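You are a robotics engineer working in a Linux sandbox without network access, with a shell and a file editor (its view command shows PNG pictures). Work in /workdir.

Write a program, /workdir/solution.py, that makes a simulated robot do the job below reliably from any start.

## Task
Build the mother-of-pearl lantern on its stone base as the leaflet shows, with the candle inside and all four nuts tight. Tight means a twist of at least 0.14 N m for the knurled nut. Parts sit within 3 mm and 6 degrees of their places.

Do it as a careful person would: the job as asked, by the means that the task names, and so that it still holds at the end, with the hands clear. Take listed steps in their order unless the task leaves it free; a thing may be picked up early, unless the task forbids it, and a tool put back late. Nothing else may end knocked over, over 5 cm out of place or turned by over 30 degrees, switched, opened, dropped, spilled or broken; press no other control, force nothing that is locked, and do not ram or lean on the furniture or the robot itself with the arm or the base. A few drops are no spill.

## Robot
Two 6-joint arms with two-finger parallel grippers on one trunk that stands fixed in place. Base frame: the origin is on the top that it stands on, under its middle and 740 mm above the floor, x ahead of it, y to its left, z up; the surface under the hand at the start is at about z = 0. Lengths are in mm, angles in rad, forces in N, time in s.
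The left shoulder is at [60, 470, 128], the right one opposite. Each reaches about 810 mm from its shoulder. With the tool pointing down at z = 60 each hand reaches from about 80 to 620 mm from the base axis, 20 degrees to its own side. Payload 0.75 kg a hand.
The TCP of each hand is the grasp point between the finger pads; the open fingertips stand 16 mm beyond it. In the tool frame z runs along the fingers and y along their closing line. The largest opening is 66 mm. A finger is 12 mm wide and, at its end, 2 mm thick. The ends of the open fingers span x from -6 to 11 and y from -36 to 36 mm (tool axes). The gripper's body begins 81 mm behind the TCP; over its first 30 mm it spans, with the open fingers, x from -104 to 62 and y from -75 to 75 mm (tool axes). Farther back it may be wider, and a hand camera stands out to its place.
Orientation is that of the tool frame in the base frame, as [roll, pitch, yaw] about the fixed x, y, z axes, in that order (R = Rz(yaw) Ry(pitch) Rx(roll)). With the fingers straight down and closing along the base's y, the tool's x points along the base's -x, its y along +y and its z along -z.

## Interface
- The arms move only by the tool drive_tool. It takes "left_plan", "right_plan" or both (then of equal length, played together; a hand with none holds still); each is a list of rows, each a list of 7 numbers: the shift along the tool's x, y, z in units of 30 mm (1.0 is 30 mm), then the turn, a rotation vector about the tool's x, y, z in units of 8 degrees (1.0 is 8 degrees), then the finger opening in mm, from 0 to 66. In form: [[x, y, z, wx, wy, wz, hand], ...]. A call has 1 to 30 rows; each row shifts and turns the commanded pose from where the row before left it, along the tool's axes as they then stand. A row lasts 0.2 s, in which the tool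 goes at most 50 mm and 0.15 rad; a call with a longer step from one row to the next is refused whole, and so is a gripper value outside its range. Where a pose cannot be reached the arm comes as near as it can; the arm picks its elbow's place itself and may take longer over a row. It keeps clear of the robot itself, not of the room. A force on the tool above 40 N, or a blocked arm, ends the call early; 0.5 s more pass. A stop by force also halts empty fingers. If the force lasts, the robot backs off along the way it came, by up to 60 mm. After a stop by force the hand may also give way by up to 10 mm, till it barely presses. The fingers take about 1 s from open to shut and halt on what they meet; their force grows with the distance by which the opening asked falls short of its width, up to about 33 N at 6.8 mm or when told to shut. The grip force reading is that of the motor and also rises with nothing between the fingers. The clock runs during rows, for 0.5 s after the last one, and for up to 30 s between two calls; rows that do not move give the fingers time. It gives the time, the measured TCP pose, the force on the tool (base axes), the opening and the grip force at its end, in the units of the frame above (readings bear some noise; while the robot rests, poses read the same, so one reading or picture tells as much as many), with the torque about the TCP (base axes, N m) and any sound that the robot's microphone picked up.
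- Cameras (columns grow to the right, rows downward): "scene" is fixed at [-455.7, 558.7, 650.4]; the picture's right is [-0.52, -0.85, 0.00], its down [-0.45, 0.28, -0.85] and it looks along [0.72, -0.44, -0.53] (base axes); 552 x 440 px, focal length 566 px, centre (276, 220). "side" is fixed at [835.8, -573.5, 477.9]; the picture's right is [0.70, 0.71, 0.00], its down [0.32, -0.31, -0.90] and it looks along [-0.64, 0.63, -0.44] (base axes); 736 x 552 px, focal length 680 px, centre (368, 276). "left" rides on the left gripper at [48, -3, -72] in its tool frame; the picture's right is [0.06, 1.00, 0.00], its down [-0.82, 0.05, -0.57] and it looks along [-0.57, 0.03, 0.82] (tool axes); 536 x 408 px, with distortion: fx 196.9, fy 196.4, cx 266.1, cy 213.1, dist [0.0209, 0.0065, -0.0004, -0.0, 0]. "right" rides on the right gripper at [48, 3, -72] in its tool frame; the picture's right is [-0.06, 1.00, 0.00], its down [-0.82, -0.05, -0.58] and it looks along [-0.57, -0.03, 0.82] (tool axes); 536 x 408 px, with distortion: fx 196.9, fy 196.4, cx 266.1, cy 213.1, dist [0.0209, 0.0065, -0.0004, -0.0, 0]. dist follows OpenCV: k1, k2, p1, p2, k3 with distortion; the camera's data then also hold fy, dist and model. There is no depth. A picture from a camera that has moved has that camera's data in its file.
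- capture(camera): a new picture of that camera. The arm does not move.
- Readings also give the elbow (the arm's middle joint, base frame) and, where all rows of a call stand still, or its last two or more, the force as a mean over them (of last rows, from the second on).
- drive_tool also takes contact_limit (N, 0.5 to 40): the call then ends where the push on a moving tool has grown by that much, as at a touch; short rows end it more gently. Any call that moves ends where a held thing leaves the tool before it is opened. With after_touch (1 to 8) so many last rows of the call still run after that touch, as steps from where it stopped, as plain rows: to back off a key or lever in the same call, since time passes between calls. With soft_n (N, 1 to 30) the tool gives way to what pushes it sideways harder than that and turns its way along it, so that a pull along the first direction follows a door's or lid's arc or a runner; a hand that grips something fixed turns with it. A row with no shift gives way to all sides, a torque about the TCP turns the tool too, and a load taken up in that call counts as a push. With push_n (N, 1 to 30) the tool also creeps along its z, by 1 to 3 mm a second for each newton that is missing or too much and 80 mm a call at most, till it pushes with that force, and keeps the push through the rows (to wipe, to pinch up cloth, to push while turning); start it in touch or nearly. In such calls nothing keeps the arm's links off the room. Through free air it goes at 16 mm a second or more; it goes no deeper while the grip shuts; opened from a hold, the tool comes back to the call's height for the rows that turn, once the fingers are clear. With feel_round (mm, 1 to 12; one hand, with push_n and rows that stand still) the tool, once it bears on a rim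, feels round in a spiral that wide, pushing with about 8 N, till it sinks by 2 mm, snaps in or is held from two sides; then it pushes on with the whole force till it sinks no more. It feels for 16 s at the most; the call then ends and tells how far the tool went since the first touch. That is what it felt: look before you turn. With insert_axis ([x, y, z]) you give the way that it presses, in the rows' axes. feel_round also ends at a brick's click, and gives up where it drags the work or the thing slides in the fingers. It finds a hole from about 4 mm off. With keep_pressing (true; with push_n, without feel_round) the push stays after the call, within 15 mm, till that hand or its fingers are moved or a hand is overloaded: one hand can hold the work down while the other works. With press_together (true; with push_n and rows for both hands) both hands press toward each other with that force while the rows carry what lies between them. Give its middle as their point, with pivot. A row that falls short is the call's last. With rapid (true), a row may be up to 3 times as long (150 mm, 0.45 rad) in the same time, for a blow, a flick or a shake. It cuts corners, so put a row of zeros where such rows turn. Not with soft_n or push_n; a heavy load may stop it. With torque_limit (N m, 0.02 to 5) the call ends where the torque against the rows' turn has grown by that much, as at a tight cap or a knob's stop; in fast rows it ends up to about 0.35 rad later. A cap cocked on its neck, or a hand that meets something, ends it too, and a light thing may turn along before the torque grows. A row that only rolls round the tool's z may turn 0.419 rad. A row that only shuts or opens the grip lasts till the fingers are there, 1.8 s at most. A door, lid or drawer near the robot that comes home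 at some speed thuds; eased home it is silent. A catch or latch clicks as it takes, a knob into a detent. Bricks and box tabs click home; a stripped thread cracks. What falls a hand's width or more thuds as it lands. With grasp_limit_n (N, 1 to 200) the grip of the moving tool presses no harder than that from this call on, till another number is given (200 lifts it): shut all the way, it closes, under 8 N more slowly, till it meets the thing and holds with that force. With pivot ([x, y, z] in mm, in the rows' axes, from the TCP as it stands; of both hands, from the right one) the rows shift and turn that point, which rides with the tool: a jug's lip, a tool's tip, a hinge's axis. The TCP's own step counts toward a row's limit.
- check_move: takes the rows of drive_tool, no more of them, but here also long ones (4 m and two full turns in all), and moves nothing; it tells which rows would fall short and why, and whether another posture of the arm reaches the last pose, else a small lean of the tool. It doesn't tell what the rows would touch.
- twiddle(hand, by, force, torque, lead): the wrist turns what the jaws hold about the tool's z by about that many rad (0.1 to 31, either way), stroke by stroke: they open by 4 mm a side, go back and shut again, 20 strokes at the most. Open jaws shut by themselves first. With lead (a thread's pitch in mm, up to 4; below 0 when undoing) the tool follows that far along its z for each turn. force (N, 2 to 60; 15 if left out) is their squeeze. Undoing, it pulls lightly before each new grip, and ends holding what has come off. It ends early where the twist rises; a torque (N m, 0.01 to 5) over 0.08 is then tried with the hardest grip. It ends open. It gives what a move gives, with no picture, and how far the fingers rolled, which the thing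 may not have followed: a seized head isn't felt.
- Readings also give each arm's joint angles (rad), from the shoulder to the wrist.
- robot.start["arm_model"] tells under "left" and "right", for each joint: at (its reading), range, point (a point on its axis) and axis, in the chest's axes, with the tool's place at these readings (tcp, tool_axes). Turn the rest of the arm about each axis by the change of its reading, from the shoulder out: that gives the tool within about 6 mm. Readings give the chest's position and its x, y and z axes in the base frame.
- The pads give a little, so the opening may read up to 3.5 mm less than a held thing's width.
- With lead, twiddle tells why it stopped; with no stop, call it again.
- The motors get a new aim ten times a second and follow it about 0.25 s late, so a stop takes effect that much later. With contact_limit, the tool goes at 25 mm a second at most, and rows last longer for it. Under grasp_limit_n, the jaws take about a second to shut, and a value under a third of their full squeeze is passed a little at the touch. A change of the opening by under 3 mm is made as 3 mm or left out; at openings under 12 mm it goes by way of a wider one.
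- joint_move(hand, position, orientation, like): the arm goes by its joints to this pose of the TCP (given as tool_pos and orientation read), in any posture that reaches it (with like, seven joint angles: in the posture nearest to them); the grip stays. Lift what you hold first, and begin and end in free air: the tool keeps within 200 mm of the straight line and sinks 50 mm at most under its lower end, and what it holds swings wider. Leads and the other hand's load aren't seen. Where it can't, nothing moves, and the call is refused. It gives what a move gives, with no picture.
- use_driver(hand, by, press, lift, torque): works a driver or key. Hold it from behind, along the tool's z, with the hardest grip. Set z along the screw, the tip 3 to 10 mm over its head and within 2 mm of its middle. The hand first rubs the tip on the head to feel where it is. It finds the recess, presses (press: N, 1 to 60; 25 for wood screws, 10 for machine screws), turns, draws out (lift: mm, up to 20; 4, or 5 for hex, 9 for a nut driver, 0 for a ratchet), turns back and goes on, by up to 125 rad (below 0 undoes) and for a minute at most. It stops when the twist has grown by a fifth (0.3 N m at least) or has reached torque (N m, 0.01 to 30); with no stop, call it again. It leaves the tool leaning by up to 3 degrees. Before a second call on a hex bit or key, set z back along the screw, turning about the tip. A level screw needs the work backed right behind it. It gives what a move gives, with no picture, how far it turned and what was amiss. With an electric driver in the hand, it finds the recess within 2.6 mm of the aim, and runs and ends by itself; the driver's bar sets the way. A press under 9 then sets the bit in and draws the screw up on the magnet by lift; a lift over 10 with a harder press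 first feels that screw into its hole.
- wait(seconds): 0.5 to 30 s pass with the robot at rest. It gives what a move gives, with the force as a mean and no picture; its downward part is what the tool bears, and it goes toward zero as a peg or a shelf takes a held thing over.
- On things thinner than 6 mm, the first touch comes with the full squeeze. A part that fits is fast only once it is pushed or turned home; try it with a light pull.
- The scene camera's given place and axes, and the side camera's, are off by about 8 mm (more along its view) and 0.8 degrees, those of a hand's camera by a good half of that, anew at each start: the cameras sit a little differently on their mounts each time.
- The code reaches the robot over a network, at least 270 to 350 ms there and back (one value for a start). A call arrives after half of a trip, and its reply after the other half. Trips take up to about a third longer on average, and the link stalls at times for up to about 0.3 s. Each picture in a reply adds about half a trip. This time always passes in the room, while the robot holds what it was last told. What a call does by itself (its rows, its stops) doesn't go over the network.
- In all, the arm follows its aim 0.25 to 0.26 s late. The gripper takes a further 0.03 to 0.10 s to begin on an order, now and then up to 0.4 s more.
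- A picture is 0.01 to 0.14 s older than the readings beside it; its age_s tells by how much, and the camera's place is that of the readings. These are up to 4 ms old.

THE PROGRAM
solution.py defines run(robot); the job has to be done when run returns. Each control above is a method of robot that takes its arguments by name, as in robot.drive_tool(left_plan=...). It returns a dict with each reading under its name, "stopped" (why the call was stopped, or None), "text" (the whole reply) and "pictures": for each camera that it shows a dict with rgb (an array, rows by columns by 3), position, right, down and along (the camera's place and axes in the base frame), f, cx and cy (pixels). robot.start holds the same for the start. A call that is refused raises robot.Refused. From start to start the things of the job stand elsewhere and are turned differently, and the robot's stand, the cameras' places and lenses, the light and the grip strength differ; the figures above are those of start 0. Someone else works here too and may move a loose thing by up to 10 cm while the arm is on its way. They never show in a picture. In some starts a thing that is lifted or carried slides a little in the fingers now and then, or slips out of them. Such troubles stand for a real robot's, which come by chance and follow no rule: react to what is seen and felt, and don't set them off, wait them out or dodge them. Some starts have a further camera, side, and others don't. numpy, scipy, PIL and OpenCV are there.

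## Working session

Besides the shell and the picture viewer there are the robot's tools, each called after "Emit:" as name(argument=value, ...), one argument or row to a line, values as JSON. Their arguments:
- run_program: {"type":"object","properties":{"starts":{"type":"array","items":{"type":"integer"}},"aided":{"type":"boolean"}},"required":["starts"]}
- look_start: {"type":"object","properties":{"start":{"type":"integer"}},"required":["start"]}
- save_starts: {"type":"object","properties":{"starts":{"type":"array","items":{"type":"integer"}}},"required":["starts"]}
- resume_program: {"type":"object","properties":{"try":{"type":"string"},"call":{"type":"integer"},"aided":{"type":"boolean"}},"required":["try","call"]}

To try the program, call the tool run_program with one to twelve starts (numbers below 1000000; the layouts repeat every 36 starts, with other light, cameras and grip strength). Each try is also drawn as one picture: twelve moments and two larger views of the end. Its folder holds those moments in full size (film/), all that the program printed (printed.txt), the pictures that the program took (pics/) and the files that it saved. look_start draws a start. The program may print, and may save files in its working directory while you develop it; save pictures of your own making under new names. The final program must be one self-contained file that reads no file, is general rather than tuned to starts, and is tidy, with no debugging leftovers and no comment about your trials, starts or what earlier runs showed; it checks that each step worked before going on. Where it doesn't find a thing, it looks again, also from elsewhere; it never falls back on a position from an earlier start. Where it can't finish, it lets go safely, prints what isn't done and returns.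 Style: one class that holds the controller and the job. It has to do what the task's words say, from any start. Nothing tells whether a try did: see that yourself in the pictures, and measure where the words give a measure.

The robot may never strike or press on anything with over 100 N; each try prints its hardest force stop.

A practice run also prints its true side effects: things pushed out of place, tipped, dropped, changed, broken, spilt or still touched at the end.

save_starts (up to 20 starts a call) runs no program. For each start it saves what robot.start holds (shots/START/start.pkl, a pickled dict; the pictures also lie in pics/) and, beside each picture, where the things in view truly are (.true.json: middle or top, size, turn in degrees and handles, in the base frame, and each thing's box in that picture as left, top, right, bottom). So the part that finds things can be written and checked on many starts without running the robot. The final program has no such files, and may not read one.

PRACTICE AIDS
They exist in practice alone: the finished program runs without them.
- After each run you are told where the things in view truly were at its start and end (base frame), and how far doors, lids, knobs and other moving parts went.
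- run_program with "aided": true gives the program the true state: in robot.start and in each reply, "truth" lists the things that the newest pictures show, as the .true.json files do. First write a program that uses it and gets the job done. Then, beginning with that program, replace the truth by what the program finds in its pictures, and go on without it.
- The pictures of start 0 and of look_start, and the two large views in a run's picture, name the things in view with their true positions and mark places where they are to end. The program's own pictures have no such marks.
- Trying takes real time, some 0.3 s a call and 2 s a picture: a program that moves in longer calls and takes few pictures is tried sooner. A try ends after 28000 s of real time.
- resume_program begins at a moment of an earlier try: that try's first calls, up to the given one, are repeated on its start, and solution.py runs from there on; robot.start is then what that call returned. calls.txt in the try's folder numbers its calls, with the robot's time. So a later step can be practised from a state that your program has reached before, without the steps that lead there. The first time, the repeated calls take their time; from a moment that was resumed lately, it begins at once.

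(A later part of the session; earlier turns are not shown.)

Emit:
run_program(
  starts=[198,216,217,218,219,220,221,222,223,224,225,226],
)

```text
start 198: the program ran to its end; ended at 2084 s after 1019 calls; force stops 0; side effects: none; picture: runs/029_start198/film.png
truly, at the start (base frame, mm): candle cup middle [491.0, 417.0, 10.0], turned 124.0 degrees; pillar candle middle [157.0, 227.0, 20.0], turned -122.0 degrees; corner post middle [258.0, 462.0, 64.0], turned -81.0 degrees; corner post middle [267.0, 409.0, 64.0], turned -81.0 degrees; corner post middle [276.0, 356.0, 64.0], turned -81.0 degrees; corner post middle [285.0, 303.0, 64.0], turned -81.0 degrees; carved panel middle [380.0, 404.0, 25.0], turned 0.0 degrees; carved panel middle [380.0, 358.0, 25.0], turned 0.0 degrees; carved panel middle [380.0, 312.0, 25.0], turned 0.0 degrees; carved panel middle [380.0, 266.0, 25.0], turned 0.0 degrees; shell pane middle [387.0, -16.0, 34.0], turned 0.0 degrees; shell pane middle [387.0, -62.0, 34.0], turned 0.0 degrees; shell pane middle [387.0, -108.0, 34.0], turned 0.0 degrees; shell pane middle [388.0, -154.0, 34.0], turned 0.0 degrees; top frame middle [243.0, -347.0, 19.0], turned -71.0 degrees; copper cowl middle [379.0, 516.0, 26.0], turned 30.0 degrees
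truly, at the end (base frame, mm): candle cup middle [327.0, 104.0, 40.0], turned 50.0 degrees; pillar candle middle [326.0, 103.0, 54.0], turned -136.0 degrees; corner post middle [370.0, 148.0, 83.0], turned -89.0 degrees; corner post middle [282.0, 146.0, 83.0], turned -88.0 degrees; corner post middle [372.0, 60.0, 83.0], turned 180.0 degrees; corner post middle [284.0, 58.0, 83.0], turned -88.0 degrees; carved panel middle [325.0, 147.0, 56.0], turned 1.0 degrees; carved panel middle [283.0, 103.0, 56.0], turned -89.0 degrees; carved panel middle [370.0, 105.0, 56.0], turned -88.0 degrees; carved panel middle [328.0, 60.0, 56.0], turned 1.0 degrees; shell pane middle [283.0, 103.0, 105.0], turned -89.0 degrees; shell pane middle [371.0, 104.0, 105.0], turned -88.0 degrees; shell pane middle [328.0, 60.0, 105.0], turned 1.0 degrees; shell pane middle [326.0, 147.0, 105.0], turned 1.0 degrees; top frame middle [326.0, 104.0, 140.0], turned 91.0 degrees; copper cowl middle [326.0, 104.0, 162.0], turned -29.0 degrees
 -2.691 35.7 [-8.8, 11.7, -7.0] twist -0.01 
 992   tight at 0.9, twist 0.262 base (327.4 102.7 0.0 | 0.0 0.0 1.1)
 993 TAKE cowl 1 left tilt 0 [381. 516.   0.] seat None q [0.14 0.07 2.13 0.01 0.95 0.05] cost 0.0 drop 0
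 997 confirm 0.7910639075090851 0.7910639075090851
 999 take miss [-0.6  0.8 -0.2] [-0.1 -0.   0. ] share 0.72
1000 gripped 16.8 of 18.4 26.9
1002 held (0.1 -0.0 -0.0 | -0.1 -0.2 0.0) share 0.73
1002 LEAVE cowl 1 left tilt -0 [327. 103. 138.] seat 0 q [-0.94  0.33  1.27  0.    1.55 -0.  ] cost 0.0 drop 0
1008   to 12.4: (-2.1 0.4 12.9 | 0.1 0.1 0.0) share 0.60 (-0.0 0.0 0.0 | 0.0 -0.0 0.0)
1010   to 12.4: (0.4 0.8 12.2 | -0.0 -0.3 0.1) share 0.57 (-0.1 0.0 -0.0 | -0.0 0.2 -0.0)
1012   to 2.4: (-0.6 0.2 2.6 | -0.1 0.2 -0.2) share 0.57 (0.0 -0.0 0.0 | -0.0 0.0 -0.0)
1014   to -2.0: (-0.6 0.1 -0.3 | -0.0 0.2 -0.1) share 0.60 (0.1 -0.0 -0.1 | -0.0 0.1 -0.0)
1017 left (-0.6 0.1 -0.3 | -0.1 0.0 0.0) share 0.66
The lantern is built and its nuts are tight.
calls 1019 cpu 105

start 216: the program ran to its end; ended at 2262 s after 1113 calls; force stops 0; side effects: none; picture: runs/029_start216/film.png
truly, at the start (base frame, mm): candle cup middle [158.0, 177.0, 10.0], turned -43.0 degrees; pillar candle middle [370.0, 476.0, 20.0], turned -20.0 degrees; corner post middle [293.0, 359.0, 64.0], turned -91.0 degrees; corner post middle [292.0, 305.0, 64.0], turned -91.0 degrees; corner post middle [290.0, 251.0, 64.0], turned -91.0 degrees; corner post middle [289.0, 197.0, 64.0], turned -91.0 degrees; carved panel middle [380.0, 304.0, 25.0], turned 0.0 degrees; carved panel middle [380.0, 258.0, 25.0], turned 0.0 degrees; carved panel middle [380.0, 212.0, 25.0], turned 0.0 degrees; carved panel middle [380.0, 166.0, 25.0], turned 0.0 degrees; shell pane middle [379.0, -128.0, 34.0], turned -4.0 degrees; shell pane middle [376.0, -174.0, 34.0], turned -4.0 degrees; shell pane middle [373.0, -220.0, 34.0], turned -4.0 degrees; shell pane middle [370.0, -266.0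, 34.0], turned -4.0 degrees; top frame middle [232.0, -315.0, 19.0], turned -79.0 degrees; copper cowl middle [118.0, 323.0, 26.0], turned 162.0 degrees
truly, at the end (base frame, mm): candle cup middle [334.0, 7.0, 40.0], turned -61.0 degrees; pillar candle middle [334.0, 8.0, 54.0], turned -114.0 degrees; corner post middle [293.0, 54.0, 83.0], turned -94.0 degrees; corner post middle [286.0, -34.0, 83.0], turned 176.0 degrees; corner post middle [375.0, -41.0, 83.0], turned 83.0 degrees; corner post middle [381.0, 47.0, 83.0], turned -5.0 degrees; carved panel middle [337.0, 51.0, 56.0], turned -4.0 degrees; carved panel middle [290.0, 10.0, 56.0], turned -94.0 degrees; carved panel middle [378.0, 4.0, 56.0], turned -95.0 degrees; carved panel middle [331.0, -37.0, 56.0], turned 176.0 degrees; shell pane middle [338.0, 51.0, 105.0], turned 176.0 degrees; shell pane middle [379.0, 3.0, 105.0], turned 86.0 degrees; shell pane middle [329.0, -37.0, 105.0], turned -4.0 degrees; shell pane middle [290.0, 11.0, 105.0], turned 86.0 degrees; top frame middle [335.0, 6.0, 140.0], turned -5.0 degrees; copper cowl middle [334.0, 6.0, 162.0], turned 23.0 degrees
28 
1084   roll -1.21 -> -1.230 20.6 [5.2, 8.1, 3.0] twist 0.28 
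1086   roll -2.70 -> -2.695 35.6 [12.8, 17.1, 7.6] twist 0.02 
1087   tight at 0.7, twist 0.259 base (335.0 6.3 0.0 | 0.0 0.0 -4.2)
1088 TAKE cowl 1 left tilt 12 [119. 322.   0.] seat None q [-1.33 -0.32  2.57  0.14  1.07 -2.68] cost 0.9 drop 0
1094 confirm 0.6824972876654717 0.6824972876654717
1096 take miss [-0.4  1.1  0.8] [0.2 0.4 0.1] share 0.58
1097 gripped 16.6 of 18.4 22.7
1099 held (0.2 0.0 -1.0 | -0.2 -0.0 -0.0) share 0.54
1099 LEAVE cowl 1 left tilt 12 [336.   6. 138.] seat 0 q [-1.04  0.51  1.01 -0.    1.42  0.11] cost 0.0 drop 0
1104   to 12.4: (-0.2 -0.8 10.9 | 0.0 -0.2 -0.2) share 0.56 (-0.0 0.0 -0.0 | -0.0 0.1 0.0)
1106   to 2.4: (-0.0 -0.8 3.6 | -0.0 -0.2 0.2) share 0.57 (-0.0 0.0 0.0 | -0.1 0.2 0.1)
1108   to -2.0: (-0.3 -0.6 0.1 | -0.2 -0.3 -0.3) share 0.59 (-0.0 0.0 0.0 | -0.1 0.3 0.1)
1111 left (-0.3 -0.4 -0.4 | 0.0 0.1 -0.2) share 0.67
The lantern is built and its nuts are tight.
calls 1113 cpu 116

start 217: the program ran to its end; ended at 2234 s after 1082 calls; force stops 0; side effects: none; picture: runs/029_start217/film.png
truly, at the start (base frame, mm): candle cup middle [185.0, 268.0, 10.0], turned -63.0 degrees; pillar candle middle [153.0, 101.0, 20.0], turned -179.0 degrees; corner post middle [282.0, 200.0, 64.0], turned -95.0 degrees; corner post middle [277.0, 147.0, 64.0], turned -95.0 degrees; corner post middle [273.0, 93.0, 64.0], turned -95.0 degrees; corner post middle [268.0, 39.0, 64.0], turned -95.0 degrees; carved panel middle [392.0, 196.0, 25.0], turned 3.0 degrees; carved panel middle [394.0, 150.0, 25.0], turned 3.0 degrees; carved panel middle [397.0, 104.0, 25.0], turned 3.0 degrees; carved panel middle [399.0, 58.0, 25.0], turned 3.0 degrees; shell pane middle [381.0, -228.0, 34.0], turned 7.0 degrees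; shell pane middle [386.0, -274.0, 34.0], turned 7.0 degrees; shell pane middle [392.0, -320.0, 34.0], turned 7.0 degrees; shell pane middle [397.0, -365.0, 34.0], turned 7.0 degrees; top frame middle [419.0, -531.0, 19.0], turned -96.0 degrees; copper cowl middle [444.0, 361.0, 26.0], turned -27.0 degrees
truly, at the end (base frame, mm): pillar candle middle [323.0, -107.0, 54.0], turned -83.0 degrees; corner post middle [364.0, -60.0, 83.0], turned -88.0 degrees; corner post middle [276.0, -64.0, 83.0], turned -90.0 degrees; corner post middle [280.0, -152.0, 83.0], turned -179.0 degrees; corner post middle [368.0, -148.0, 83.0], turned -178.0 degrees; carved panel middle [366.0, -104.0, 56.0], turned -88.0 degrees; carved panel middle [324.0, -150.0, 56.0], turned -178.0 degrees; carved panel middle [321.0, -62.0, 56.0], turned 3.0 degrees; carved panel middle [278.0, -108.0, 56.0], turned -87.0 degrees; shell pane middle [321.0, -62.0, 105.0], turned 3.0 degrees; shell pane middle [324.0, -150.0, 105.0], turned 2.0 degrees; shell pane middle [366.0, -104.0, 105.0], turned 92.0 degrees; shell pane middle [279.0, -108.0, 105.0], turned 93.0 degrees; top frame middle [322.0, -106.0, 140.0], turned 2.0 degrees; copper cowl middle [321.0, -106.0, 162.0], turned -115.0 degrees; knurled nut middle [368.0, -148.0, 155.0], turned -8.0 degrees
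1052   to -1.5: (-0.6 -1.2 0.6 | -0.1 0.3 -0.2) share 0.71 (0.0 0.0 0.0 | -0.1 -0.3 -0.0)
1055 left (-0.1 -0.8 0.0 | 0.0 0.0 0.0) share 0.81
1055 TAKE cowl 1 right tilt 0 [139.  80.   0.] seat None q [1.42 0.81 0.9  0.   1.43 0.08] cost 0.0 drop 0
1061 confirm 0.6337158832572272 0.6337158832572272
1063 take miss [1.1 0.8 3.6] [0.  0.5 0. ] share 0.57
1065 take miss [-0.1 -0.7  0.1] [ 0.1 -0.1 -0.3] share 0.55
1066 gripped 16.5 of 18.4 32.2
1068 held (-0.1 -0.3 0.6 | -0.4 0.5 -0.0) share 0.64
1068 LEAVE cowl 1 right tilt 0 [ 322. -106.  138.] seat 0 q [ 0.94  0.31  1.3  -0.    1.53  0.08] cost 0.0 drop 0
1073   to 12.4: (-0.1 0.3 13.1 | -0.3 -0.1 0.3) share 0.49 (0.0 -0.1 -0.0 | -0.1 -0.0 -0.0)
1075   to 2.4: (-0.4 0.3 -0.7 | 0.1 0.2 -0.1) share 0.35 (0.1 -0.1 -0.2 | -0.1 0.0 -0.1)
1077   to -2.0: (-0.8 0.2 -0.6 | 0.1 0.2 -0.1) share 0.37 (0.1 -0.0 -0.2 | -0.1 -0.4 -0.1)
1080 left (-1.0 0.4 -0.4 | 0.1 0.2 -0.0) share 0.42
The lantern is built and its nuts are tight.
calls 1082 cpu 122

start 218: the program ran to its end; ended at 2036 s after 973 calls; force stops 0; side effects: none; picture: runs/029_start218/film.png
truly, at the start (base frame, mm): candle cup middle [133.0, 236.0, 10.0], turned -132.0 degrees; pillar candle middle [393.0, 59.0, 20.0], turned -98.0 degrees; corner post middle [227.0, 242.0, 64.0], turned -89.0 degrees; corner post middle [228.0, 188.0, 64.0], turned -89.0 degrees; corner post middle [230.0, 134.0, 64.0], turned -89.0 degrees; corner post middle [231.0, 80.0, 64.0], turned -89.0 degrees; carved panel middle [323.0, 268.0, 25.0], turned 14.0 degrees; carved panel middle [334.0, 224.0, 25.0], turned 14.0 degrees; carved panel middle [345.0, 179.0, 25.0], turned 14.0 degrees; carved panel middle [356.0, 134.0, 25.0], turned 14.0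 degrees; shell pane middle [296.0, -218.0, 34.0], turned 12.0 degrees; shell pane middle [306.0, -263.0, 34.0], turned 12.0 degrees; shell pane middle [315.0, -308.0, 34.0], turned 12.0 degrees; shell pane middle [324.0, -353.0, 34.0], turned 12.0 degrees; top frame middle [303.0, -510.0, 19.0], turned -66.0 degrees; copper cowl middle [370.0, 389.0, 26.0], turned -59.0 degrees
truly, at the end (base frame, mm): candle cup middle [274.0, -52.0, 40.0], turned -134.0 degrees; pillar candle middle [273.0, -53.0, 54.0], turned -55.0 degrees; corner post middle [229.0, -96.0, 83.0], turned 179.0 degrees; corner post middle [319.0, -10.0, 83.0], turned -91.0 degrees; corner post middle [231.0, -8.0, 83.0], turned -92.0 degrees; corner post middle [317.0, -98.0, 83.0], turned 177.0 degrees; carved panel middle [276.0, -9.0, 56.0], turned -1.0 degrees; carved panel middle [230.0, -51.0, 56.0], turned 89.0 degrees; carved panel middle [273.0, -97.0, 56.0], turned -1.0 degrees; carved panel middle [318.0, -54.0, 56.0], turned -91.0 degrees; shell pane middle [276.0, -9.0, 105.0], turned -1.0 degrees; shell pane middle [273.0, -97.0, 105.0], turned -1.0 degrees; shell pane middle [318.0, -53.0, 105.0], turned 89.0 degrees; shell pane middle [230.0, -52.0, 105.0], turned 89.0 degrees; top frame middle [275.0, -52.0, 140.0], turned -1.0 degrees; copper cowl middle [274.0, -52.0, 162.0], turned -106.0 degrees
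 roll -2.19 -> -2.208 20.5 [-1.7, -3.4, -3.0] twist 0.32 
 944   roll -2.70 -> -2.693 35.6 [8.6, 15.8, 7.8] twist -0.06 
 945   tight at 0.9, twist 0.257 base (276.3 -55.3 0.0 | 0.0 0.0 -1.5)
 946 TAKE cowl 1 left tilt 12 [372. 386.   0.] seat None q [-0.27 -0.04  2.29  0.03  0.71 -0.01] cost 0.0 drop 0
 952 confirm 0.6733089622057952 0.6733089622057952
 954 take miss [ 0.  -0.1 -0.6] [-0.2 -0.1  0.1] share 0.60
 955 gripped 16.6 of 18.4 32.9
 957 held (-0.5 -0.0 0.5 | 0.0 0.3 0.0) share 0.60
 957 LEAVE cowl 1 left tilt 12 [277. -55. 138.] seat 0 q [-1.19  0.65  0.76  0.05  1.54 -0.12] cost 0.1 drop 0
 963   to 12.4: (-0.4 -0.3 12.1 | -0.0 0.3 -0.1) share 0.54 (-0.0 -0.0 0.2 | -0.0 -0.1 -0.0)
 965   to 2.4: (0.3 -0.5 1.5 | -0.0 0.2 -0.1) share 0.53 (-0.1 -0.0 0.2 | -0.0 0.2 0.0)
 967   to -2.0: (0.7 -0.6 0.0 | -0.1 -0.3 -0.2) share 0.55 (-0.1 -0.0 0.1 | -0.0 0.4 -0.0)
 970 left (-0.0 -0.4 -0.2 | -0.0 -0.1 -0.1) share 0.58
The lantern is built and its nuts are tight.
calls 973 cpu 106

start 219: the program ran to its end; ended at 2298 s after 1151 calls; force stops 0; side effects: none; picture: runs/029_start219/film.png
truly, at the start (base frame, mm): candle cup middle [48.0, 279.0, 10.0], turned 143.0 degrees; pillar candle middle [99.0, 151.0, 20.0], turned -115.0 degrees; corner post middle [256.0, 265.0, 64.0], turned -86.0 degrees; corner post middle [259.0, 211.0, 64.0], turned -86.0 degrees; corner post middle [263.0, 157.0, 64.0], turned -86.0 degrees; corner post middle [267.0, 104.0, 64.0], turned -86.0 degrees; carved panel middle [377.0, 165.0, 25.0], turned 4.0 degrees; carved panel middle [380.0, 119.0, 25.0], turned 4.0 degrees; carved panel middle [384.0, 73.0, 25.0], turned 4.0 degrees; carved panel middle [387.0, 27.0, 25.0], turned 4.0 degrees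; shell pane middle [380.0, -276.0, 34.0], turned 6.0 degrees; shell pane middle [385.0, -322.0, 34.0], turned 6.0 degrees; shell pane middle [390.0, -367.0, 34.0], turned 6.0 degrees; shell pane middle [395.0, -413.0, 34.0], turned 6.0 degrees; top frame middle [337.0, -540.0, 19.0], turned -95.0 degrees; copper cowl middle [502.0, 362.0, 26.0], turned -140.0 degrees
truly, at the end (base frame, mm): candle cup middle [316.0, -101.0, 40.0], turned 169.0 degrees; pillar candle middle [316.0, -101.0, 54.0], turned -90.0 degrees; corner post middle [364.0, -61.0, 83.0], turned -95.0 degrees; corner post middle [356.0, -149.0, 83.0], turned 175.0 degrees; corner post middle [276.0, -54.0, 83.0], turned -95.0 degrees; corner post middle [269.0, -142.0, 83.0], turned 176.0 degrees; carved panel middle [360.0, -105.0, 56.0], turned -95.0 degrees; carved panel middle [320.0, -58.0, 56.0], turned 176.0 degrees; carved panel middle [313.0, -145.0, 56.0], turned -5.0 degrees; carved panel middle [272.0, -98.0, 56.0], turned 86.0 degrees; shell pane middle [320.0, -57.0, 105.0], turned -4.0 degrees; shell pane middle [312.0, -146.0, 105.0], turned -5.0 degrees; shell pane middle [360.0, -105.0, 105.0], turned 85.0 degrees; shell pane middle [273.0, -98.0, 105.0], turned 86.0 degrees; top frame middle [317.0, -102.0, 140.0], turned -5.0 degrees; copper cowl middle [316.0, -101.0, 162.0], turned 141.0 degrees
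.2 2.4 -0.1) share 0.46 (2.0 -0.0 0.4 | -0.1 -2.6 0.0)
1122   to -1.5: (0.5 0.8 0.8 | -0.3 2.7 0.4) share 0.47 (2.3 -0.1 0.2 | -0.2 -3.1 0.0)
1125 left (0.9 -0.5 0.0 | 0.0 0.0 -0.0) share 0.65
1125 TAKE cowl 1 right tilt 0 [160.  -1.   0.] seat None q [ 1.35  0.53  1.42  0.02  1.22 -0.02] cost 0.0 drop 0
1132 confirm 0.700926059902166 0.700926059902166
1134 take miss [-0.1  0.7  0.6] [ 0.1  0.2 -0.3] share 0.62
1135 gripped 16.7 of 18.4 26.0
1137 held (0.0 -0.2 -1.1 | -0.2 0.1 -0.0) share 0.72
1137 LEAVE cowl 1 right tilt 0 [ 321. -102.  138.] seat 0 q [ 0.95  0.33  1.27  0.01  1.57 -0.09] cost 0.0 drop 0
1142   to 12.4: (0.9 0.1 11.1 | -0.1 -0.2 -0.1) share 0.57 (-0.1 -0.0 -0.0 | -0.0 0.1 -0.0)
1144   to 2.4: (0.7 -0.5 2.4 | -0.0 -0.1 -0.3) share 0.57 (-0.0 -0.0 -0.0 | -0.1 0.0 -0.1)
1146   to -2.0: (0.9 0.5 0.3 | -0.1 -0.3 0.0) share 0.54 (0.0 -0.0 -0.1 | -0.0 0.0 -0.0)
1149 left (0.7 0.6 -0.5 | 0.0 0.0 0.2) share 0.58
The lantern is built and its nuts are tight.
calls 1151 cpu 131

start 220: the program ran to its end; ended at 2233 s after 1106 calls; force stops 0; side effects: none; picture: runs/029_start220/film.png
truly, at the start (base frame, mm): candle cup middle [488.0, 282.0, 10.0], turned -90.0 degrees; pillar candle middle [71.0, 118.0, 20.0], turned 5.0 degrees; corner post middle [272.0, 234.0, 64.0], turned -94.0 degrees; corner post middle [269.0, 180.0, 64.0], turned -94.0 degrees; corner post middle [265.0, 126.0, 64.0], turned -94.0 degrees; corner post middle [262.0, 73.0, 64.0], turned -94.0 degrees; carved panel middle [374.0, 219.0, 25.0], turned -4.0 degrees; carved panel middle [371.0, 173.0, 25.0], turned -4.0 degrees; carved panel middle [368.0, 128.0, 25.0], turned -4.0 degrees; carved panel middle [366.0, 82.0, 25.0], turned -4.0 degrees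; shell pane middle [330.0, -275.0, 34.0], turned -12.0 degrees; shell pane middle [321.0, -320.0, 34.0], turned -12.0 degrees; shell pane middle [311.0, -365.0, 34.0], turned -12.0 degrees; shell pane middle [301.0, -410.0, 34.0], turned -12.0 degrees; top frame middle [362.0, -524.0, 19.0], turned -90.0 degrees; copper cowl middle [170.0, 329.0, 26.0], turned 72.0 degrees
truly, at the end (base frame, mm): candle cup middle [326.0, -114.0, 40.0], turned 143.0 degrees; pillar candle middle [326.0, -114.0, 54.0], turned -1.0 degrees; corner post middle [287.0, -66.0, 83.0], turned 176.0 degrees; corner post middle [279.0, -153.0, 83.0], turned 175.0 degrees; corner post middle [375.0, -74.0, 83.0], turned 174.0 degrees; corner post middle [367.0, -162.0, 83.0], turned 174.0 degrees; carved panel middle [371.0, -119.0, 56.0], turned -96.0 degrees; carved panel middle [332.0, -70.0, 56.0], turned -6.0 degrees; carved panel middle [324.0, -158.0, 56.0], turned 174.0 degrees; carved panel middle [283.0, -109.0, 56.0], turned -96.0 degrees; shell pane middle [331.0, -70.0, 105.0], turned -6.0 degrees; shell pane middle [322.0, -157.0, 105.0], turned -6.0 degrees; shell pane middle [371.0, -119.0, 105.0], turned 85.0 degrees; shell pane middle [283.0, -110.0, 105.0], turned 84.0 degrees; top frame middle [327.0, -114.0, 140.0], turned -6.0 degrees; copper cowl middle [328.0, -113.0, 162.0], turned 20.0 degrees
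 -0.1 -0.3 0.0) share 0.68 (-0.0 -0.0 0.0 | -0.1 -0.0 0.0)
1078 left (2.1 -1.1 0.0 | 0.0 0.0 0.0) share 0.74
1078 TAKE cowl 1 right tilt 0 [159. -42.   0.] seat None q [1.33 0.39 1.64 0.03 1.17 0.05] cost 0.0 drop 0
1085 confirm 0.7012245532017234 0.7012245532017234
1087 take miss [-1.3  0.3 -1. ] [-0.1  0.3 -0.1] share 0.65
1088 gripped 16.5 of 18.4 31.6
1090 held (1.1 0.0 0.9 | 0.1 -0.0 -0.0) share 0.71
1090 LEAVE cowl 1 right tilt -0 [ 338. -114.  138.] seat 0 q [ 0.89  0.33  1.27  0.03  1.61 -0.03] cost 0.0 drop 0
1095   to 12.4: (1.0 -2.2 14.2 | -0.1 -0.1 -0.1) share 0.62 (-0.0 -0.0 0.1 | -0.0 0.1 -0.1)
1097   to 12.4: (0.1 -0.8 11.6 | -0.1 0.0 -0.2) share 0.65 (0.0 0.0 -0.0 | 0.0 -0.0 -0.1)
1099   to 2.4: (-0.4 -0.5 2.8 | -0.1 0.1 -0.1) share 0.64 (0.1 0.0 -0.0 | 0.0 -0.0 -0.1)
1101   to -2.0: (0.5 -0.3 -0.2 | 0.0 0.4 0.0) share 0.58 (0.2 -0.0 -0.1 | 0.1 -0.7 0.1)
1104 left (0.4 -0.2 -0.2 | 0.0 0.1 -0.0) share 0.57
The lantern is built and its nuts are tight.
calls 1106 cpu 130

start 221: the program ran to its end; ended at 2161 s after 1033 calls; force stops 0; side effects: none; picture: runs/029_start221/film.png
truly, at the start (base frame, mm): candle cup middle [294.0, 365.0, 10.0], turned 12.0 degrees; pillar candle middle [186.0, 365.0, 20.0], turned -4.0 degrees; corner post middle [192.0, 265.0, 64.0], turned -124.0 degrees; corner post middle [162.0, 221.0, 64.0], turned -124.0 degrees; corner post middle [132.0, 176.0, 64.0], turned -124.0 degrees; corner post middle [102.0, 131.0, 64.0], turned -124.0 degrees; carved panel middle [411.0, 268.0, 25.0], turned 1.0 degrees; carved panel middle [411.0, 222.0, 25.0], turned 1.0 degrees; carved panel middle [412.0, 176.0, 25.0], turned 1.0 degrees; carved panel middle [413.0, 130.0, 25.0], turned 1.0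 degrees; shell pane middle [391.0, -132.0, 34.0], turned 16.0 degrees; shell pane middle [403.0, -176.0, 34.0], turned 16.0 degrees; shell pane middle [416.0, -220.0, 34.0], turned 16.0 degrees; shell pane middle [428.0, -265.0, 34.0], turned 16.0 degrees; top frame middle [355.0, -459.0, 19.0], turned -122.0 degrees; copper cowl middle [484.0, 454.0, 26.0], turned 101.0 degrees
truly, at the end (base frame, mm): corner post middle [286.0, 47.0, 83.0], turned -86.0 degrees; corner post middle [374.0, 53.0, 83.0], turned -177.0 degrees; corner post middle [290.0, -40.0, 83.0], turned -87.0 degrees; corner post middle [378.0, -36.0, 83.0], turned -179.0 degrees; carved panel middle [288.0, 3.0, 56.0], turned -87.0 degrees; carved panel middle [376.0, 9.0, 56.0], turned -87.0 degrees; carved panel middle [335.0, -38.0, 56.0], turned 3.0 degrees; shell pane middle [330.0, 50.0, 105.0], turned 4.0 degrees; shell pane middle [376.0, 9.0, 105.0], turned 93.0 degrees; shell pane middle [334.0, -37.0, 105.0], turned 3.0 degrees; shell pane middle [288.0, 4.0, 105.0], turned 93.0 degrees; top frame middle [333.0, 5.0, 140.0], turned 3.0 degrees; copper cowl middle [332.0, 5.0, 162.0], turned 45.0 degrees; knurled nut middle [378.0, -36.0, 155.0], turned -31.0 degrees; knurled nut middle [286.0, 47.0, 155.0], turned 121.0 degrees; knurled nut middle [374.0, 52.0, 155.0], turned 180.0 degrees
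[-0.1  0.1 -0.5] share 0.66
1008 take miss [-2.6 -0.5  0.7] [ 0.1 -0.3  0.1] share 0.64
1010 take miss [-2.8 -0.5 -0.4] [ 0.2 -0.5  0.2] share 0.66
1011 gripped 16.6 of 18.4 31.8
1013 held (2.7 -0.1 0.6 | -0.1 0.6 0.1) share 0.66
1013 LEAVE cowl 1 left tilt 13 [330.   5. 138.] seat 0 q [-1.07  0.5   1.02  0.06  1.38 -0.11] cost 0.0 drop 0
1018   to 12.4: (1.9 -0.8 13.5 | -0.2 -0.3 -0.1) share 0.60 (-0.0 -0.0 0.0 | -0.0 -0.0 0.0)
1020   to 12.4: (1.1 -0.9 13.0 | 0.0 -0.2 -0.3) share 0.60 (0.0 -0.0 0.0 | -0.0 -0.0 -0.0)
1022   to 12.4: (-2.1 0.5 11.2 | 0.1 0.5 0.2) share 0.56 (-0.0 -0.0 0.0 | -0.0 -0.0 0.0)
1024   to 12.4: (-1.6 0.8 11.9 | -0.0 0.2 -0.2) share 0.58 (-0.0 -0.0 -0.0 | -0.0 0.1 0.0)
1026   to 2.4: (0.8 -0.2 4.6 | -0.1 -0.3 -0.0) share 0.55 (-0.0 -0.0 0.0 | -0.0 0.1 0.0)
1028   to -2.0: (0.8 -0.8 0.5 | -0.2 -0.5 -0.0) share 0.58 (-0.0 -0.0 0.1 | -0.0 0.3 0.1)
1031 left (0.5 -0.7 -0.7 | -0.0 0.1 -0.1) share 0.59
The lantern is built and its nuts are tight.
calls 1033 cpu 98

start 222: the program ran to its end; ended at 2337 s after 1084 calls; force stops 0; side effects: none; picture: runs/029_start222/film.png
truly, at the start (base frame, mm): candle cup middle [376.0, 374.0, 10.0], turned 36.0 degrees; pillar candle middle [47.0, 103.0, 20.0], turned 22.0 degrees; corner post middle [218.0, 240.0, 64.0], turned -84.0 degrees; corner post middle [224.0, 186.0, 64.0], turned -84.0 degrees; corner post middle [230.0, 132.0, 64.0], turned -84.0 degrees; corner post middle [236.0, 79.0, 64.0], turned -84.0 degrees; carved panel middle [344.0, 244.0, 25.0], turned -4.0 degrees; carved panel middle [341.0, 198.0, 25.0], turned -4.0 degrees; carved panel middle [338.0, 152.0, 25.0], turned -4.0 degrees; carved panel middle [335.0, 106.0, 25.0], turned -4.0 degrees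; shell pane middle [278.0, -215.0, 34.0], turned 18.0 degrees; shell pane middle [292.0, -259.0, 34.0], turned 18.0 degrees; shell pane middle [306.0, -303.0, 34.0], turned 18.0 degrees; shell pane middle [320.0, -346.0, 34.0], turned 18.0 degrees; top frame middle [334.0, -463.0, 19.0], turned -89.0 degrees; copper cowl middle [212.0, 381.0, 26.0], turned -89.0 degrees
truly, at the end (base frame, mm): candle cup middle [278.0, -60.0, 40.0], turned -40.0 degrees; pillar candle middle [278.0, -59.0, 54.0], turned -83.0 degrees; corner post middle [321.0, -103.0, 83.0], turned -180.0 degrees; corner post middle [321.0, -15.0, 83.0], turned -90.0 degrees; corner post middle [234.0, -103.0, 83.0], turned -90.0 degrees; corner post middle [233.0, -15.0, 83.0], turned -89.0 degrees; carved panel middle [277.0, -15.0, 56.0], turned 0.0 degrees; carved panel middle [233.0, -58.0, 56.0], turned 90.0 degrees; carved panel middle [277.0, -103.0, 56.0], turned 0.0 degrees; carved panel middle [321.0, -58.0, 56.0], turned 90.0 degrees; shell pane middle [277.0, -15.0, 105.0], turned 0.0 degrees; shell pane middle [277.0, -103.0, 105.0], turned 0.0 degrees; shell pane middle [321.0, -59.0, 105.0], turned 90.0 degrees; shell pane middle [233.0, -60.0, 105.0], turned 90.0 degrees; top frame middle [278.0, -59.0, 140.0], turned 0.0 degrees; copper cowl middle [279.0, -59.0, 162.0], turned -29.0 degrees
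2.61 -0.25  0.97  1.95] cost 0.6 drop 0
1057 confirm 0.6534412089363041 0.6534412089363041
1059 take miss [-0.4  1.3  0.1] [ 0.2 -0.1 -0.2] share 0.59
1060 gripped 17.1 of 18.4 23.8
1062 held (0.3 -0.2 -0.3 | -0.5 0.5 0.0) share 0.55
1062 LEAVE cowl 1 left tilt 13 [278. -60. 138.] seat 0 q [-1.18  0.67  0.72  0.01  1.54 -0.14] cost 0.4 drop 0
1068   to 12.4: (1.1 -0.6 11.1 | -0.4 0.5 -0.3) share 0.52 (0.1 -0.1 -0.2 | -0.0 -0.5 0.0)
1070   to 12.4: (-0.7 2.2 14.3 | 0.0 -0.2 0.2) share 0.52 (0.0 -0.0 -0.1 | -0.0 -0.1 0.0)
1072   to 12.4: (-1.6 1.0 13.0 | 0.4 0.1 0.2) share 0.53 (-0.0 -0.0 0.0 | -0.0 0.0 0.0)
1074   to 12.4: (-0.5 -1.4 13.5 | -0.1 -0.1 -0.0) share 0.54 (-0.0 -0.0 -0.0 | -0.0 0.0 -0.0)
1076   to 2.4: (0.6 -0.9 2.2 | -0.3 -0.6 -0.2) share 0.52 (-0.0 -0.0 0.1 | -0.1 0.3 0.0)
1078   to -2.0: (1.1 0.4 0.5 | -0.1 -0.7 0.1) share 0.54 (0.0 -0.0 -0.0 | -0.0 0.2 0.0)
1081 left (0.7 0.7 0.3 | -0.1 0.1 0.1) share 0.52
The lantern is built and its nuts are tight.
calls 1084 cpu 132

start 223: the program ran to its end; ended at 2406 s after 1171 calls; force stops 0; side effects: none; picture: runs/029_start223/film.png
truly, at the start (base frame, mm): candle cup middle [184.0, 255.0, 10.0], turned -113.0 degrees; pillar candle middle [139.0, 342.0, 20.0], turned 43.0 degrees; corner post middle [174.0, 164.0, 64.0], turned -111.0 degrees; corner post middle [155.0, 114.0, 64.0], turned -111.0 degrees; corner post middle [136.0, 63.0, 64.0], turned -111.0 degrees; corner post middle [117.0, 13.0, 64.0], turned -111.0 degrees; carved panel middle [306.0, 243.0, 25.0], turned 5.0 degrees; carved panel middle [310.0, 198.0, 25.0], turned 5.0 degrees; carved panel middle [314.0, 152.0, 25.0], turned 5.0 degrees; carved panel middle [318.0, 106.0, 25.0], turned 5.0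 degrees; shell pane middle [354.0, -229.0, 34.0], turned 1.0 degrees; shell pane middle [355.0, -275.0, 34.0], turned 1.0 degrees; shell pane middle [356.0, -321.0, 34.0], turned 1.0 degrees; shell pane middle [357.0, -367.0, 34.0], turned 1.0 degrees; top frame middle [355.0, -550.0, 19.0], turned -69.0 degrees; copper cowl middle [514.0, 214.0, 26.0], turned -155.0 degrees
truly, at the end (base frame, mm): candle cup middle [322.0, -103.0, 40.0], turned -120.0 degrees; pillar candle middle [322.0, -103.0, 54.0], turned 7.0 degrees; corner post middle [372.0, -63.0, 83.0], turned 173.0 degrees; corner post middle [274.0, -141.0, 83.0], turned 173.0 degrees; corner post middle [361.0, -151.0, 83.0], turned 173.0 degrees; corner post middle [284.0, -53.0, 83.0], turned 173.0 degrees; carved panel middle [366.0, -107.0, 56.0], turned -97.0 degrees; carved panel middle [318.0, -146.0, 56.0], turned 174.0 degrees; carved panel middle [329.0, -58.0, 56.0], turned -7.0 degrees; carved panel middle [279.0, -97.0, 56.0], turned -97.0 degrees; shell pane middle [328.0, -58.0, 105.0], turned -7.0 degrees; shell pane middle [317.0, -146.0, 105.0], turned -6.0 degrees; shell pane middle [367.0, -106.0, 105.0], turned 84.0 degrees; shell pane middle [280.0, -97.0, 105.0], turned 83.0 degrees; top frame middle [324.0, -102.0, 140.0], turned -7.0 degrees; copper cowl middle [324.0, -101.0, 162.0], turned 111.0 degrees
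6 0.1 | 0.1 0.3 -0.4) share 0.70 (0.2 0.0 0.1 | 0.1 -0.2 -0.1)
1143 left (0.3 -1.5 0.0 | 0.0 0.0 0.0) share 0.73
1143 TAKE cowl 1 right tilt 0 [ 79. -80.   0.] seat None q [ 1.52  0.26  1.86  0.02  1.03 -0.  ] cost 0.0 drop 0
1150 confirm 0.6908650436441458 0.6908650436441458
1152 take miss [-0.8 -0.7 -1.3] [-0.   0.   0.2] share 0.64
1153 gripped 16.7 of 18.4 31.3
1155 held (1.0 -0.0 0.5 | 0.0 0.1 -0.0) share 0.70
1155 LEAVE cowl 1 right tilt 0 [ 324. -103.  138.] seat 0 q [0.94 0.33 1.27 0.02 1.55 0.06] cost 0.0 drop 0
1160   to 12.4: (-1.4 0.5 8.9 | -0.0 1.1 -0.2) share 0.57 (0.4 -0.0 -0.2 | -0.0 -0.7 -0.0)
1162   to 12.4: (-0.0 0.6 11.1 | 0.0 0.4 0.2) share 0.58 (-0.1 0.0 -0.2 | -0.0 0.1 -0.0)
1164   to 2.4: (0.3 0.5 3.2 | -0.0 0.1 0.0) share 0.56 (0.1 -0.0 -0.2 | -0.1 0.0 -0.0)
1166   to -2.0: (0.8 0.4 -0.1 | -0.0 -0.3 0.0) share 0.45 (0.1 -0.1 -0.3 | -0.1 0.0 -0.0)
1169 left (0.3 0.4 -0.3 | 0.2 0.2 -0.1) share 0.56
The lantern is built and its nuts are tight.
calls 1171 cpu 133

start 224: the program ran to its end; ended at 2245 s after 1122 calls; force stops 0; side effects: none; picture: runs/029_start224/film.png
truly, at the start (base frame, mm): candle cup middle [337.0, 364.0, 10.0], turned 104.0 degrees; pillar candle middle [543.0, 279.0, 20.0], turned -25.0 degrees; corner post middle [144.0, 253.0, 64.0], turned -81.0 degrees; corner post middle [153.0, 200.0, 64.0], turned -81.0 degrees; corner post middle [162.0, 146.0, 64.0], turned -81.0 degrees; corner post middle [171.0, 93.0, 64.0], turned -81.0 degrees; carved panel middle [368.0, 262.0, 25.0], turned -6.0 degrees; carved panel middle [363.0, 216.0, 25.0], turned -6.0 degrees; carved panel middle [358.0, 171.0, 25.0], turned -6.0 degrees; carved panel middle [353.0, 125.0, 25.0], turned -6.0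 degrees; shell pane middle [409.0, -139.0, 34.0], turned 0.0 degrees; shell pane middle [409.0, -185.0, 34.0], turned 0.0 degrees; shell pane middle [409.0, -231.0, 34.0], turned 0.0 degrees; shell pane middle [409.0, -277.0, 34.0], turned 0.0 degrees; top frame middle [407.0, -428.0, 19.0], turned -105.0 degrees; copper cowl middle [468.0, 401.0, 26.0], turned -155.0 degrees
truly, at the end (base frame, mm): candle cup middle [334.0, 0.0, 40.0], turned 27.0 degrees; pillar candle middle [334.0, 0.0, 54.0], turned -11.0 degrees; corner post middle [378.0, -45.0, 83.0], turned -92.0 degrees; corner post middle [380.0, 44.0, 83.0], turned -92.0 degrees; corner post middle [291.0, 45.0, 83.0], turned -91.0 degrees; corner post middle [290.0, -43.0, 83.0], turned -90.0 degrees; carved panel middle [336.0, 45.0, 56.0], turned -1.0 degrees; carved panel middle [334.0, -44.0, 56.0], turned 179.0 degrees; carved panel middle [379.0, -1.0, 56.0], turned -91.0 degrees; carved panel middle [291.0, 1.0, 56.0], turned -91.0 degrees; shell pane middle [336.0, 45.0, 105.0], turned -1.0 degrees; shell pane middle [379.0, 0.0, 105.0], turned 89.0 degrees; shell pane middle [334.0, -43.0, 105.0], turned -1.0 degrees; shell pane middle [290.0, 1.0, 105.0], turned 89.0 degrees; top frame middle [335.0, 0.0, 140.0], turned -1.0 degrees; copper cowl middle [334.0, 1.0, 162.0], turned 159.0 degrees
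.6] twist -0.03 
1094   tight at 0.2, twist 0.230 base (342.0 -0.2 0.0 | 0.0 0.0 -1.3)
1095 TAKE cowl 1 left tilt 12 [476. 400.   0.] seat None q [-0.17  0.24  1.91  0.02  0.83  0.16] cost 0.0 drop 0
1098 confirm 0.7635157837248092 0.7635157837248092
1100 take miss [1.6 0.8 2.1] [-0.2  0.1 -0. ] share 0.65
1102 take miss [-3.1  0.1 -1.8] [-0.1  0.   0.4] share 0.68
1104 take miss [ 1.6 -1.   1.4] [ 0.1  0.1 -0. ] share 0.68
1105 gripped 16.8 of 18.4 21.2
1107 held (-1.7 -0.0 -1.3 | -0.2 0.0 0.0) share 0.63
1107 LEAVE cowl 1 left tilt 12 [341.  -0. 138.] seat 0 q [-1.04  0.54  0.95  0.03  1.48  0.08] cost 0.0 drop 0
1112   to 12.4: (0.2 -0.3 13.2 | 0.2 -0.0 0.1) share 0.59 (0.0 0.0 0.0 | 0.0 -0.0 -0.0)
1114   to 2.4: (0.3 -0.2 1.6 | 0.2 0.0 0.1) share 0.57 (0.0 0.1 0.0 | 0.1 0.0 -0.0)
1116   to -2.0: (-0.1 -0.2 0.0 | 0.3 -0.3 0.1) share 0.53 (0.0 0.1 0.1 | 0.1 0.1 -0.0)
1119 left (-0.2 -0.2 -0.4 | -0.1 0.1 0.0) share 0.64
The lantern is built and its nuts are tight.
calls 1122 cpu 121

start 225: the program ran to its end; ended at 2330 s after 1129 calls; force stops 0; side effects: none; picture: runs/029_start225/film.png
truly, at the start (base frame, mm): candle cup middle [545.0, 190.0, 10.0], turned -47.0 degrees; pillar candle middle [209.0, 344.0, 20.0], turned -102.0 degrees; corner post middle [216.0, 256.0, 64.0], turned -104.0 degrees; corner post middle [203.0, 204.0, 64.0], turned -104.0 degrees; corner post middle [190.0, 151.0, 64.0], turned -104.0 degrees; corner post middle [177.0, 99.0, 64.0], turned -104.0 degrees; carved panel middle [325.0, 261.0, 25.0], turned 2.0 degrees; carved panel middle [327.0, 215.0, 25.0], turned 2.0 degrees; carved panel middle [328.0, 169.0, 25.0], turned 2.0 degrees; carved panel middle [330.0, 123.0, 25.0], turned 2.0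 degrees; shell pane middle [367.0, -170.0, 34.0], turned 0.0 degrees; shell pane middle [367.0, -216.0, 34.0], turned 0.0 degrees; shell pane middle [367.0, -262.0, 34.0], turned 0.0 degrees; shell pane middle [366.0, -308.0, 34.0], turned 0.0 degrees; top frame middle [430.0, -461.0, 19.0], turned -90.0 degrees; copper cowl middle [298.0, 457.0, 26.0], turned -5.0 degrees
truly, at the end (base frame, mm): pillar candle middle [325.0, -55.0, 54.0], turned -149.0 degrees; corner post middle [281.0, -98.0, 83.0], turned 88.0 degrees; corner post middle [372.0, -13.0, 83.0], turned -92.0 degrees; corner post middle [284.0, -10.0, 83.0], turned -91.0 degrees; corner post middle [369.0, -101.0, 83.0], turned 178.0 degrees; carved panel middle [329.0, -12.0, 56.0], turned 178.0 degrees; carved panel middle [283.0, -54.0, 56.0], turned -92.0 degrees; carved panel middle [326.0, -99.0, 56.0], turned 179.0 degrees; carved panel middle [371.0, -57.0, 56.0], turned -92.0 degrees; shell pane middle [329.0, -12.0, 105.0], turned 178.0 degrees; shell pane middle [326.0, -99.0, 105.0], turned -2.0 degrees; shell pane middle [371.0, -57.0, 105.0], turned 88.0 degrees; shell pane middle [283.0, -54.0, 105.0], turned 88.0 degrees; top frame middle [327.0, -55.0, 140.0], turned -2.0 degrees; copper cowl middle [327.0, -54.0, 162.0], turned -7.0 degrees; knurled nut middle [281.0, -98.0, 155.0], turned 159.0 degrees
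254 base (321.9 -54.1 0.0 | 0.0 0.0 -1.7)
1098 TAKE cowl 1 left tilt 24 [293. 458.   0.] seat None q [ 0.32 -0.25  2.57 -0.57  0.8   1.74] cost 0.5 drop 0
1104 confirm 0.7380540812143096 0.7380540812143096
1106 take miss [ 1.5 -1.8  1.4] [ 0.5  0.6 -0.1] share 0.60
1108 take miss [-0.3  0.6 -0.5] [-0.6 -0.3  0.4] share 0.58
1109 gripped 16.5 of 18.4 32.9
1111 held (0.4 -0.1 0.7 | 0.1 0.6 -0.0) share 0.56
1111 LEAVE cowl 1 left tilt 25 [322. -53. 138.] seat 0 q [-1.12  0.51  1.04  0.02  1.13 -0.06] cost 0.0 drop 0
1117   to 12.4: (-0.3 -1.3 15.3 | -0.3 -0.5 -0.1) share 0.50 (-0.2 -0.0 0.2 | -0.0 0.5 0.1)
1119   to 12.4: (0.3 -0.5 10.2 | 0.0 0.4 -0.1) share 0.49 (0.1 -0.0 -0.1 | -0.0 -0.3 0.0)
1121   to 2.4: (-0.9 -0.7 0.3 | 0.1 0.6 -0.1) share 0.47 (0.1 -0.1 -0.1 | 0.0 -0.2 0.1)
1123   to -2.0: (-0.7 -0.5 -0.1 | -0.0 0.0 -0.1) share 0.51 (0.1 -0.1 -0.1 | -0.0 -0.3 0.1)
1126 left (-0.9 -0.3 -0.2 | -0.2 0.1 -0.1) share 0.57
The lantern is built and its nuts are tight.
calls 1129 cpu 125

start 226: the program ran to its end; ended at 2258 s after 1123 calls; force stops 0; side effects: none; picture: runs/029_start226/film.png
truly, at the start (base frame, mm): candle cup middle [158.0, 152.0, 10.0], turned -96.0 degrees; pillar candle middle [246.0, 483.0, 20.0], turned 159.0 degrees; corner post middle [250.0, 289.0, 64.0], turned -79.0 degrees; corner post middle [260.0, 236.0, 64.0], turned -79.0 degrees; corner post middle [271.0, 183.0, 64.0], turned -79.0 degrees; corner post middle [281.0, 130.0, 64.0], turned -79.0 degrees; carved panel middle [386.0, 337.0, 25.0], turned -5.0 degrees; carved panel middle [383.0, 291.0, 25.0], turned -5.0 degrees; carved panel middle [379.0, 245.0, 25.0], turned -5.0 degrees; carved panel middle [375.0, 199.0, 25.0], turned -5.0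 degrees; shell pane middle [380.0, -156.0, 34.0], turned 0.0 degrees; shell pane middle [380.0, -202.0, 34.0], turned 0.0 degrees; shell pane middle [380.0, -248.0, 34.0], turned 0.0 degrees; shell pane middle [380.0, -294.0, 34.0], turned 0.0 degrees; top frame middle [206.0, -330.0, 19.0], turned -112.0 degrees; copper cowl middle [532.0, 370.0, 26.0], turned 73.0 degrees
truly, at the end (base frame, mm): candle cup middle [330.0, 0.0, 40.0], turned -116.0 degrees; pillar candle middle [331.0, 1.0, 54.0], turned 61.0 degrees; corner post middle [367.0, -50.0, 83.0], turned -99.0 degrees; corner post middle [280.0, -37.0, 83.0], turned -98.0 degrees; corner post middle [379.0, 37.0, 83.0], turned -98.0 degrees; corner post middle [292.0, 50.0, 83.0], turned -7.0 degrees; carved panel middle [336.0, 43.0, 56.0], turned -8.0 degrees; carved panel middle [286.0, 7.0, 56.0], turned -98.0 degrees; carved panel middle [373.0, -6.0, 56.0], turned -98.0 degrees; carved panel middle [323.0, -44.0, 56.0], turned 172.0 degrees; shell pane middle [335.0, 43.0, 105.0], turned -8.0 degrees; shell pane middle [373.0, -7.0, 105.0], turned 82.0 degrees; shell pane middle [324.0, -43.0, 105.0], turned -8.0 degrees; shell pane middle [287.0, 7.0, 105.0], turned 82.0 degrees; top frame middle [330.0, -1.0, 140.0], turned -98.0 degrees; copper cowl middle [330.0, -1.0, 162.0], turned 20.0 degrees
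6   roll -2.13 -> -2.150 20.7 [-14.8, 21.9, -9.9] twist 0.26 
1098   roll -2.70 -> -2.690 35.5 [8.1, -10.6, 4.2] twist -0.00 
1099   tight at 0.5, twist 0.260 base (324.8 -0.4 0.0 | 0.0 0.0 -7.8)
1100 TAKE cowl 1 left tilt 12 [523. 370.   0.] seat None q [-0.22  0.38  1.68  0.01  0.83  0.07] cost 0.0 drop 0
1103 confirm 0.7632916608669418 0.7632916608669418
1105 take miss [-0.5 -1.1 -0.6] [ 0.1  0.2 -0.1] share 0.67
1106 gripped 16.6 of 18.4 32.6
1108 held (0.3 -0.0 0.3 | -0.3 -0.1 0.0) share 0.69
1108 LEAVE cowl 1 left tilt 12 [325.  -0. 138.] seat 0 q [-1.06  0.51  0.99 -0.01  1.39  0.15] cost 0.0 drop 0
1113   to 12.4: (-0.5 -0.5 13.2 | 0.1 -0.1 -0.0) share 0.65 (-0.0 -0.0 0.0 | -0.0 0.1 -0.0)
1115   to 2.4: (0.1 -0.3 3.7 | 0.1 -0.1 -0.0) share 0.64 (-0.0 0.0 -0.0 | 0.0 0.1 -0.1)
1117   to -2.0: (0.8 -0.1 0.2 | 0.1 -0.4 -0.0) share 0.65 (-0.0 0.0 0.0 | 0.0 0.1 -0.1)
1120 left (0.7 -0.2 -0.0 | -0.0 -0.0 0.0) share 0.69
The lantern is built and its nuts are tight.
calls 1123 cpu 111
```

```bash
cd /workdir; grep -H TROUBLE runs/029*/printed.txt | cut -c6-150; grep -h "watch share" runs/029*/printed.txt | awk '{print $4}' | sort -n | awk '{a[NR]=$1} END{print NR, a[1],a[2],a[3],a[4],a[5],a[6],a[int(NR/2)]}'; grep -h "tight at" runs/029*/printed.txt | awk '{print $4,$6}' | sort -k2 | tr '\n' ';'; echo
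```

```text
029_start216/printed.txt:  58 TROUBLE the nut is not where it was
029_start217/printed.txt: 458 TROUBLE the panel has slid in the fingers
029_start217/printed.txt: 652 TROUBLE the nut slipped out of the fingers
029_start218/printed.txt: 826 TROUBLE the nut is not where it was
029_start220/printed.txt:  58 TROUBLE the right arm was stopped: out of reach
029_start222/printed.txt:  70 TROUBLE the nut has slid in the fingers
029_start222/printed.txt: 832 TROUBLE the nut is not where it was
029_start222/printed.txt: 859 TROUBLE the nut slipped out of the fingers
029_start223/printed.txt: 429 TROUBLE the panel has slid in the fingers
029_start223/printed.txt:1005 TROUBLE the nut is not where it was
029_start226/printed.txt: 578 TROUBLE the frame has slid in the fingers
118 0.33 0.38 0.39 0.40 0.41 0.47 0.69
0.2, 0.226;0.9, 0.227;0.2, 0.230;0.5, 0.233;0.5, 0.244;0.5, 0.246;0.9, 0.248;0.7, 0.250;1.0, 0.250;0.6, 0.251;0.6, 0.251;0.9, 0.251;1.0, 0.251;0.8, 0.252;0.3, 0.254;0.7, 0.254;0.8, 0.255;0.3, 0.256;0.7, 0.256;0.7, 0.256;0.3, 0.257;0.5, 0.257;0.6, 0.257;0.9, 0.257;0.9, 0.257;0.2, 0.258;0.2, 0.259;0.7, 0.259;0.4, 0.260;0.5, 0.260;0.7, 0.260;0.7, 0.260;0.6, 0.261;0.9, 0.262;0.5, 0.263;1.0, 0.263;0.7, 0.264;0.2, 0.265;0.8, 0.267;0.6, 0.268;0.3, 0.270;0.6, 0.272;0.9, 0.273;0.6, 0.275;0.9, 0.276;0.5, 0.278;0.8, 0.283;1.1, 0.285;
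```

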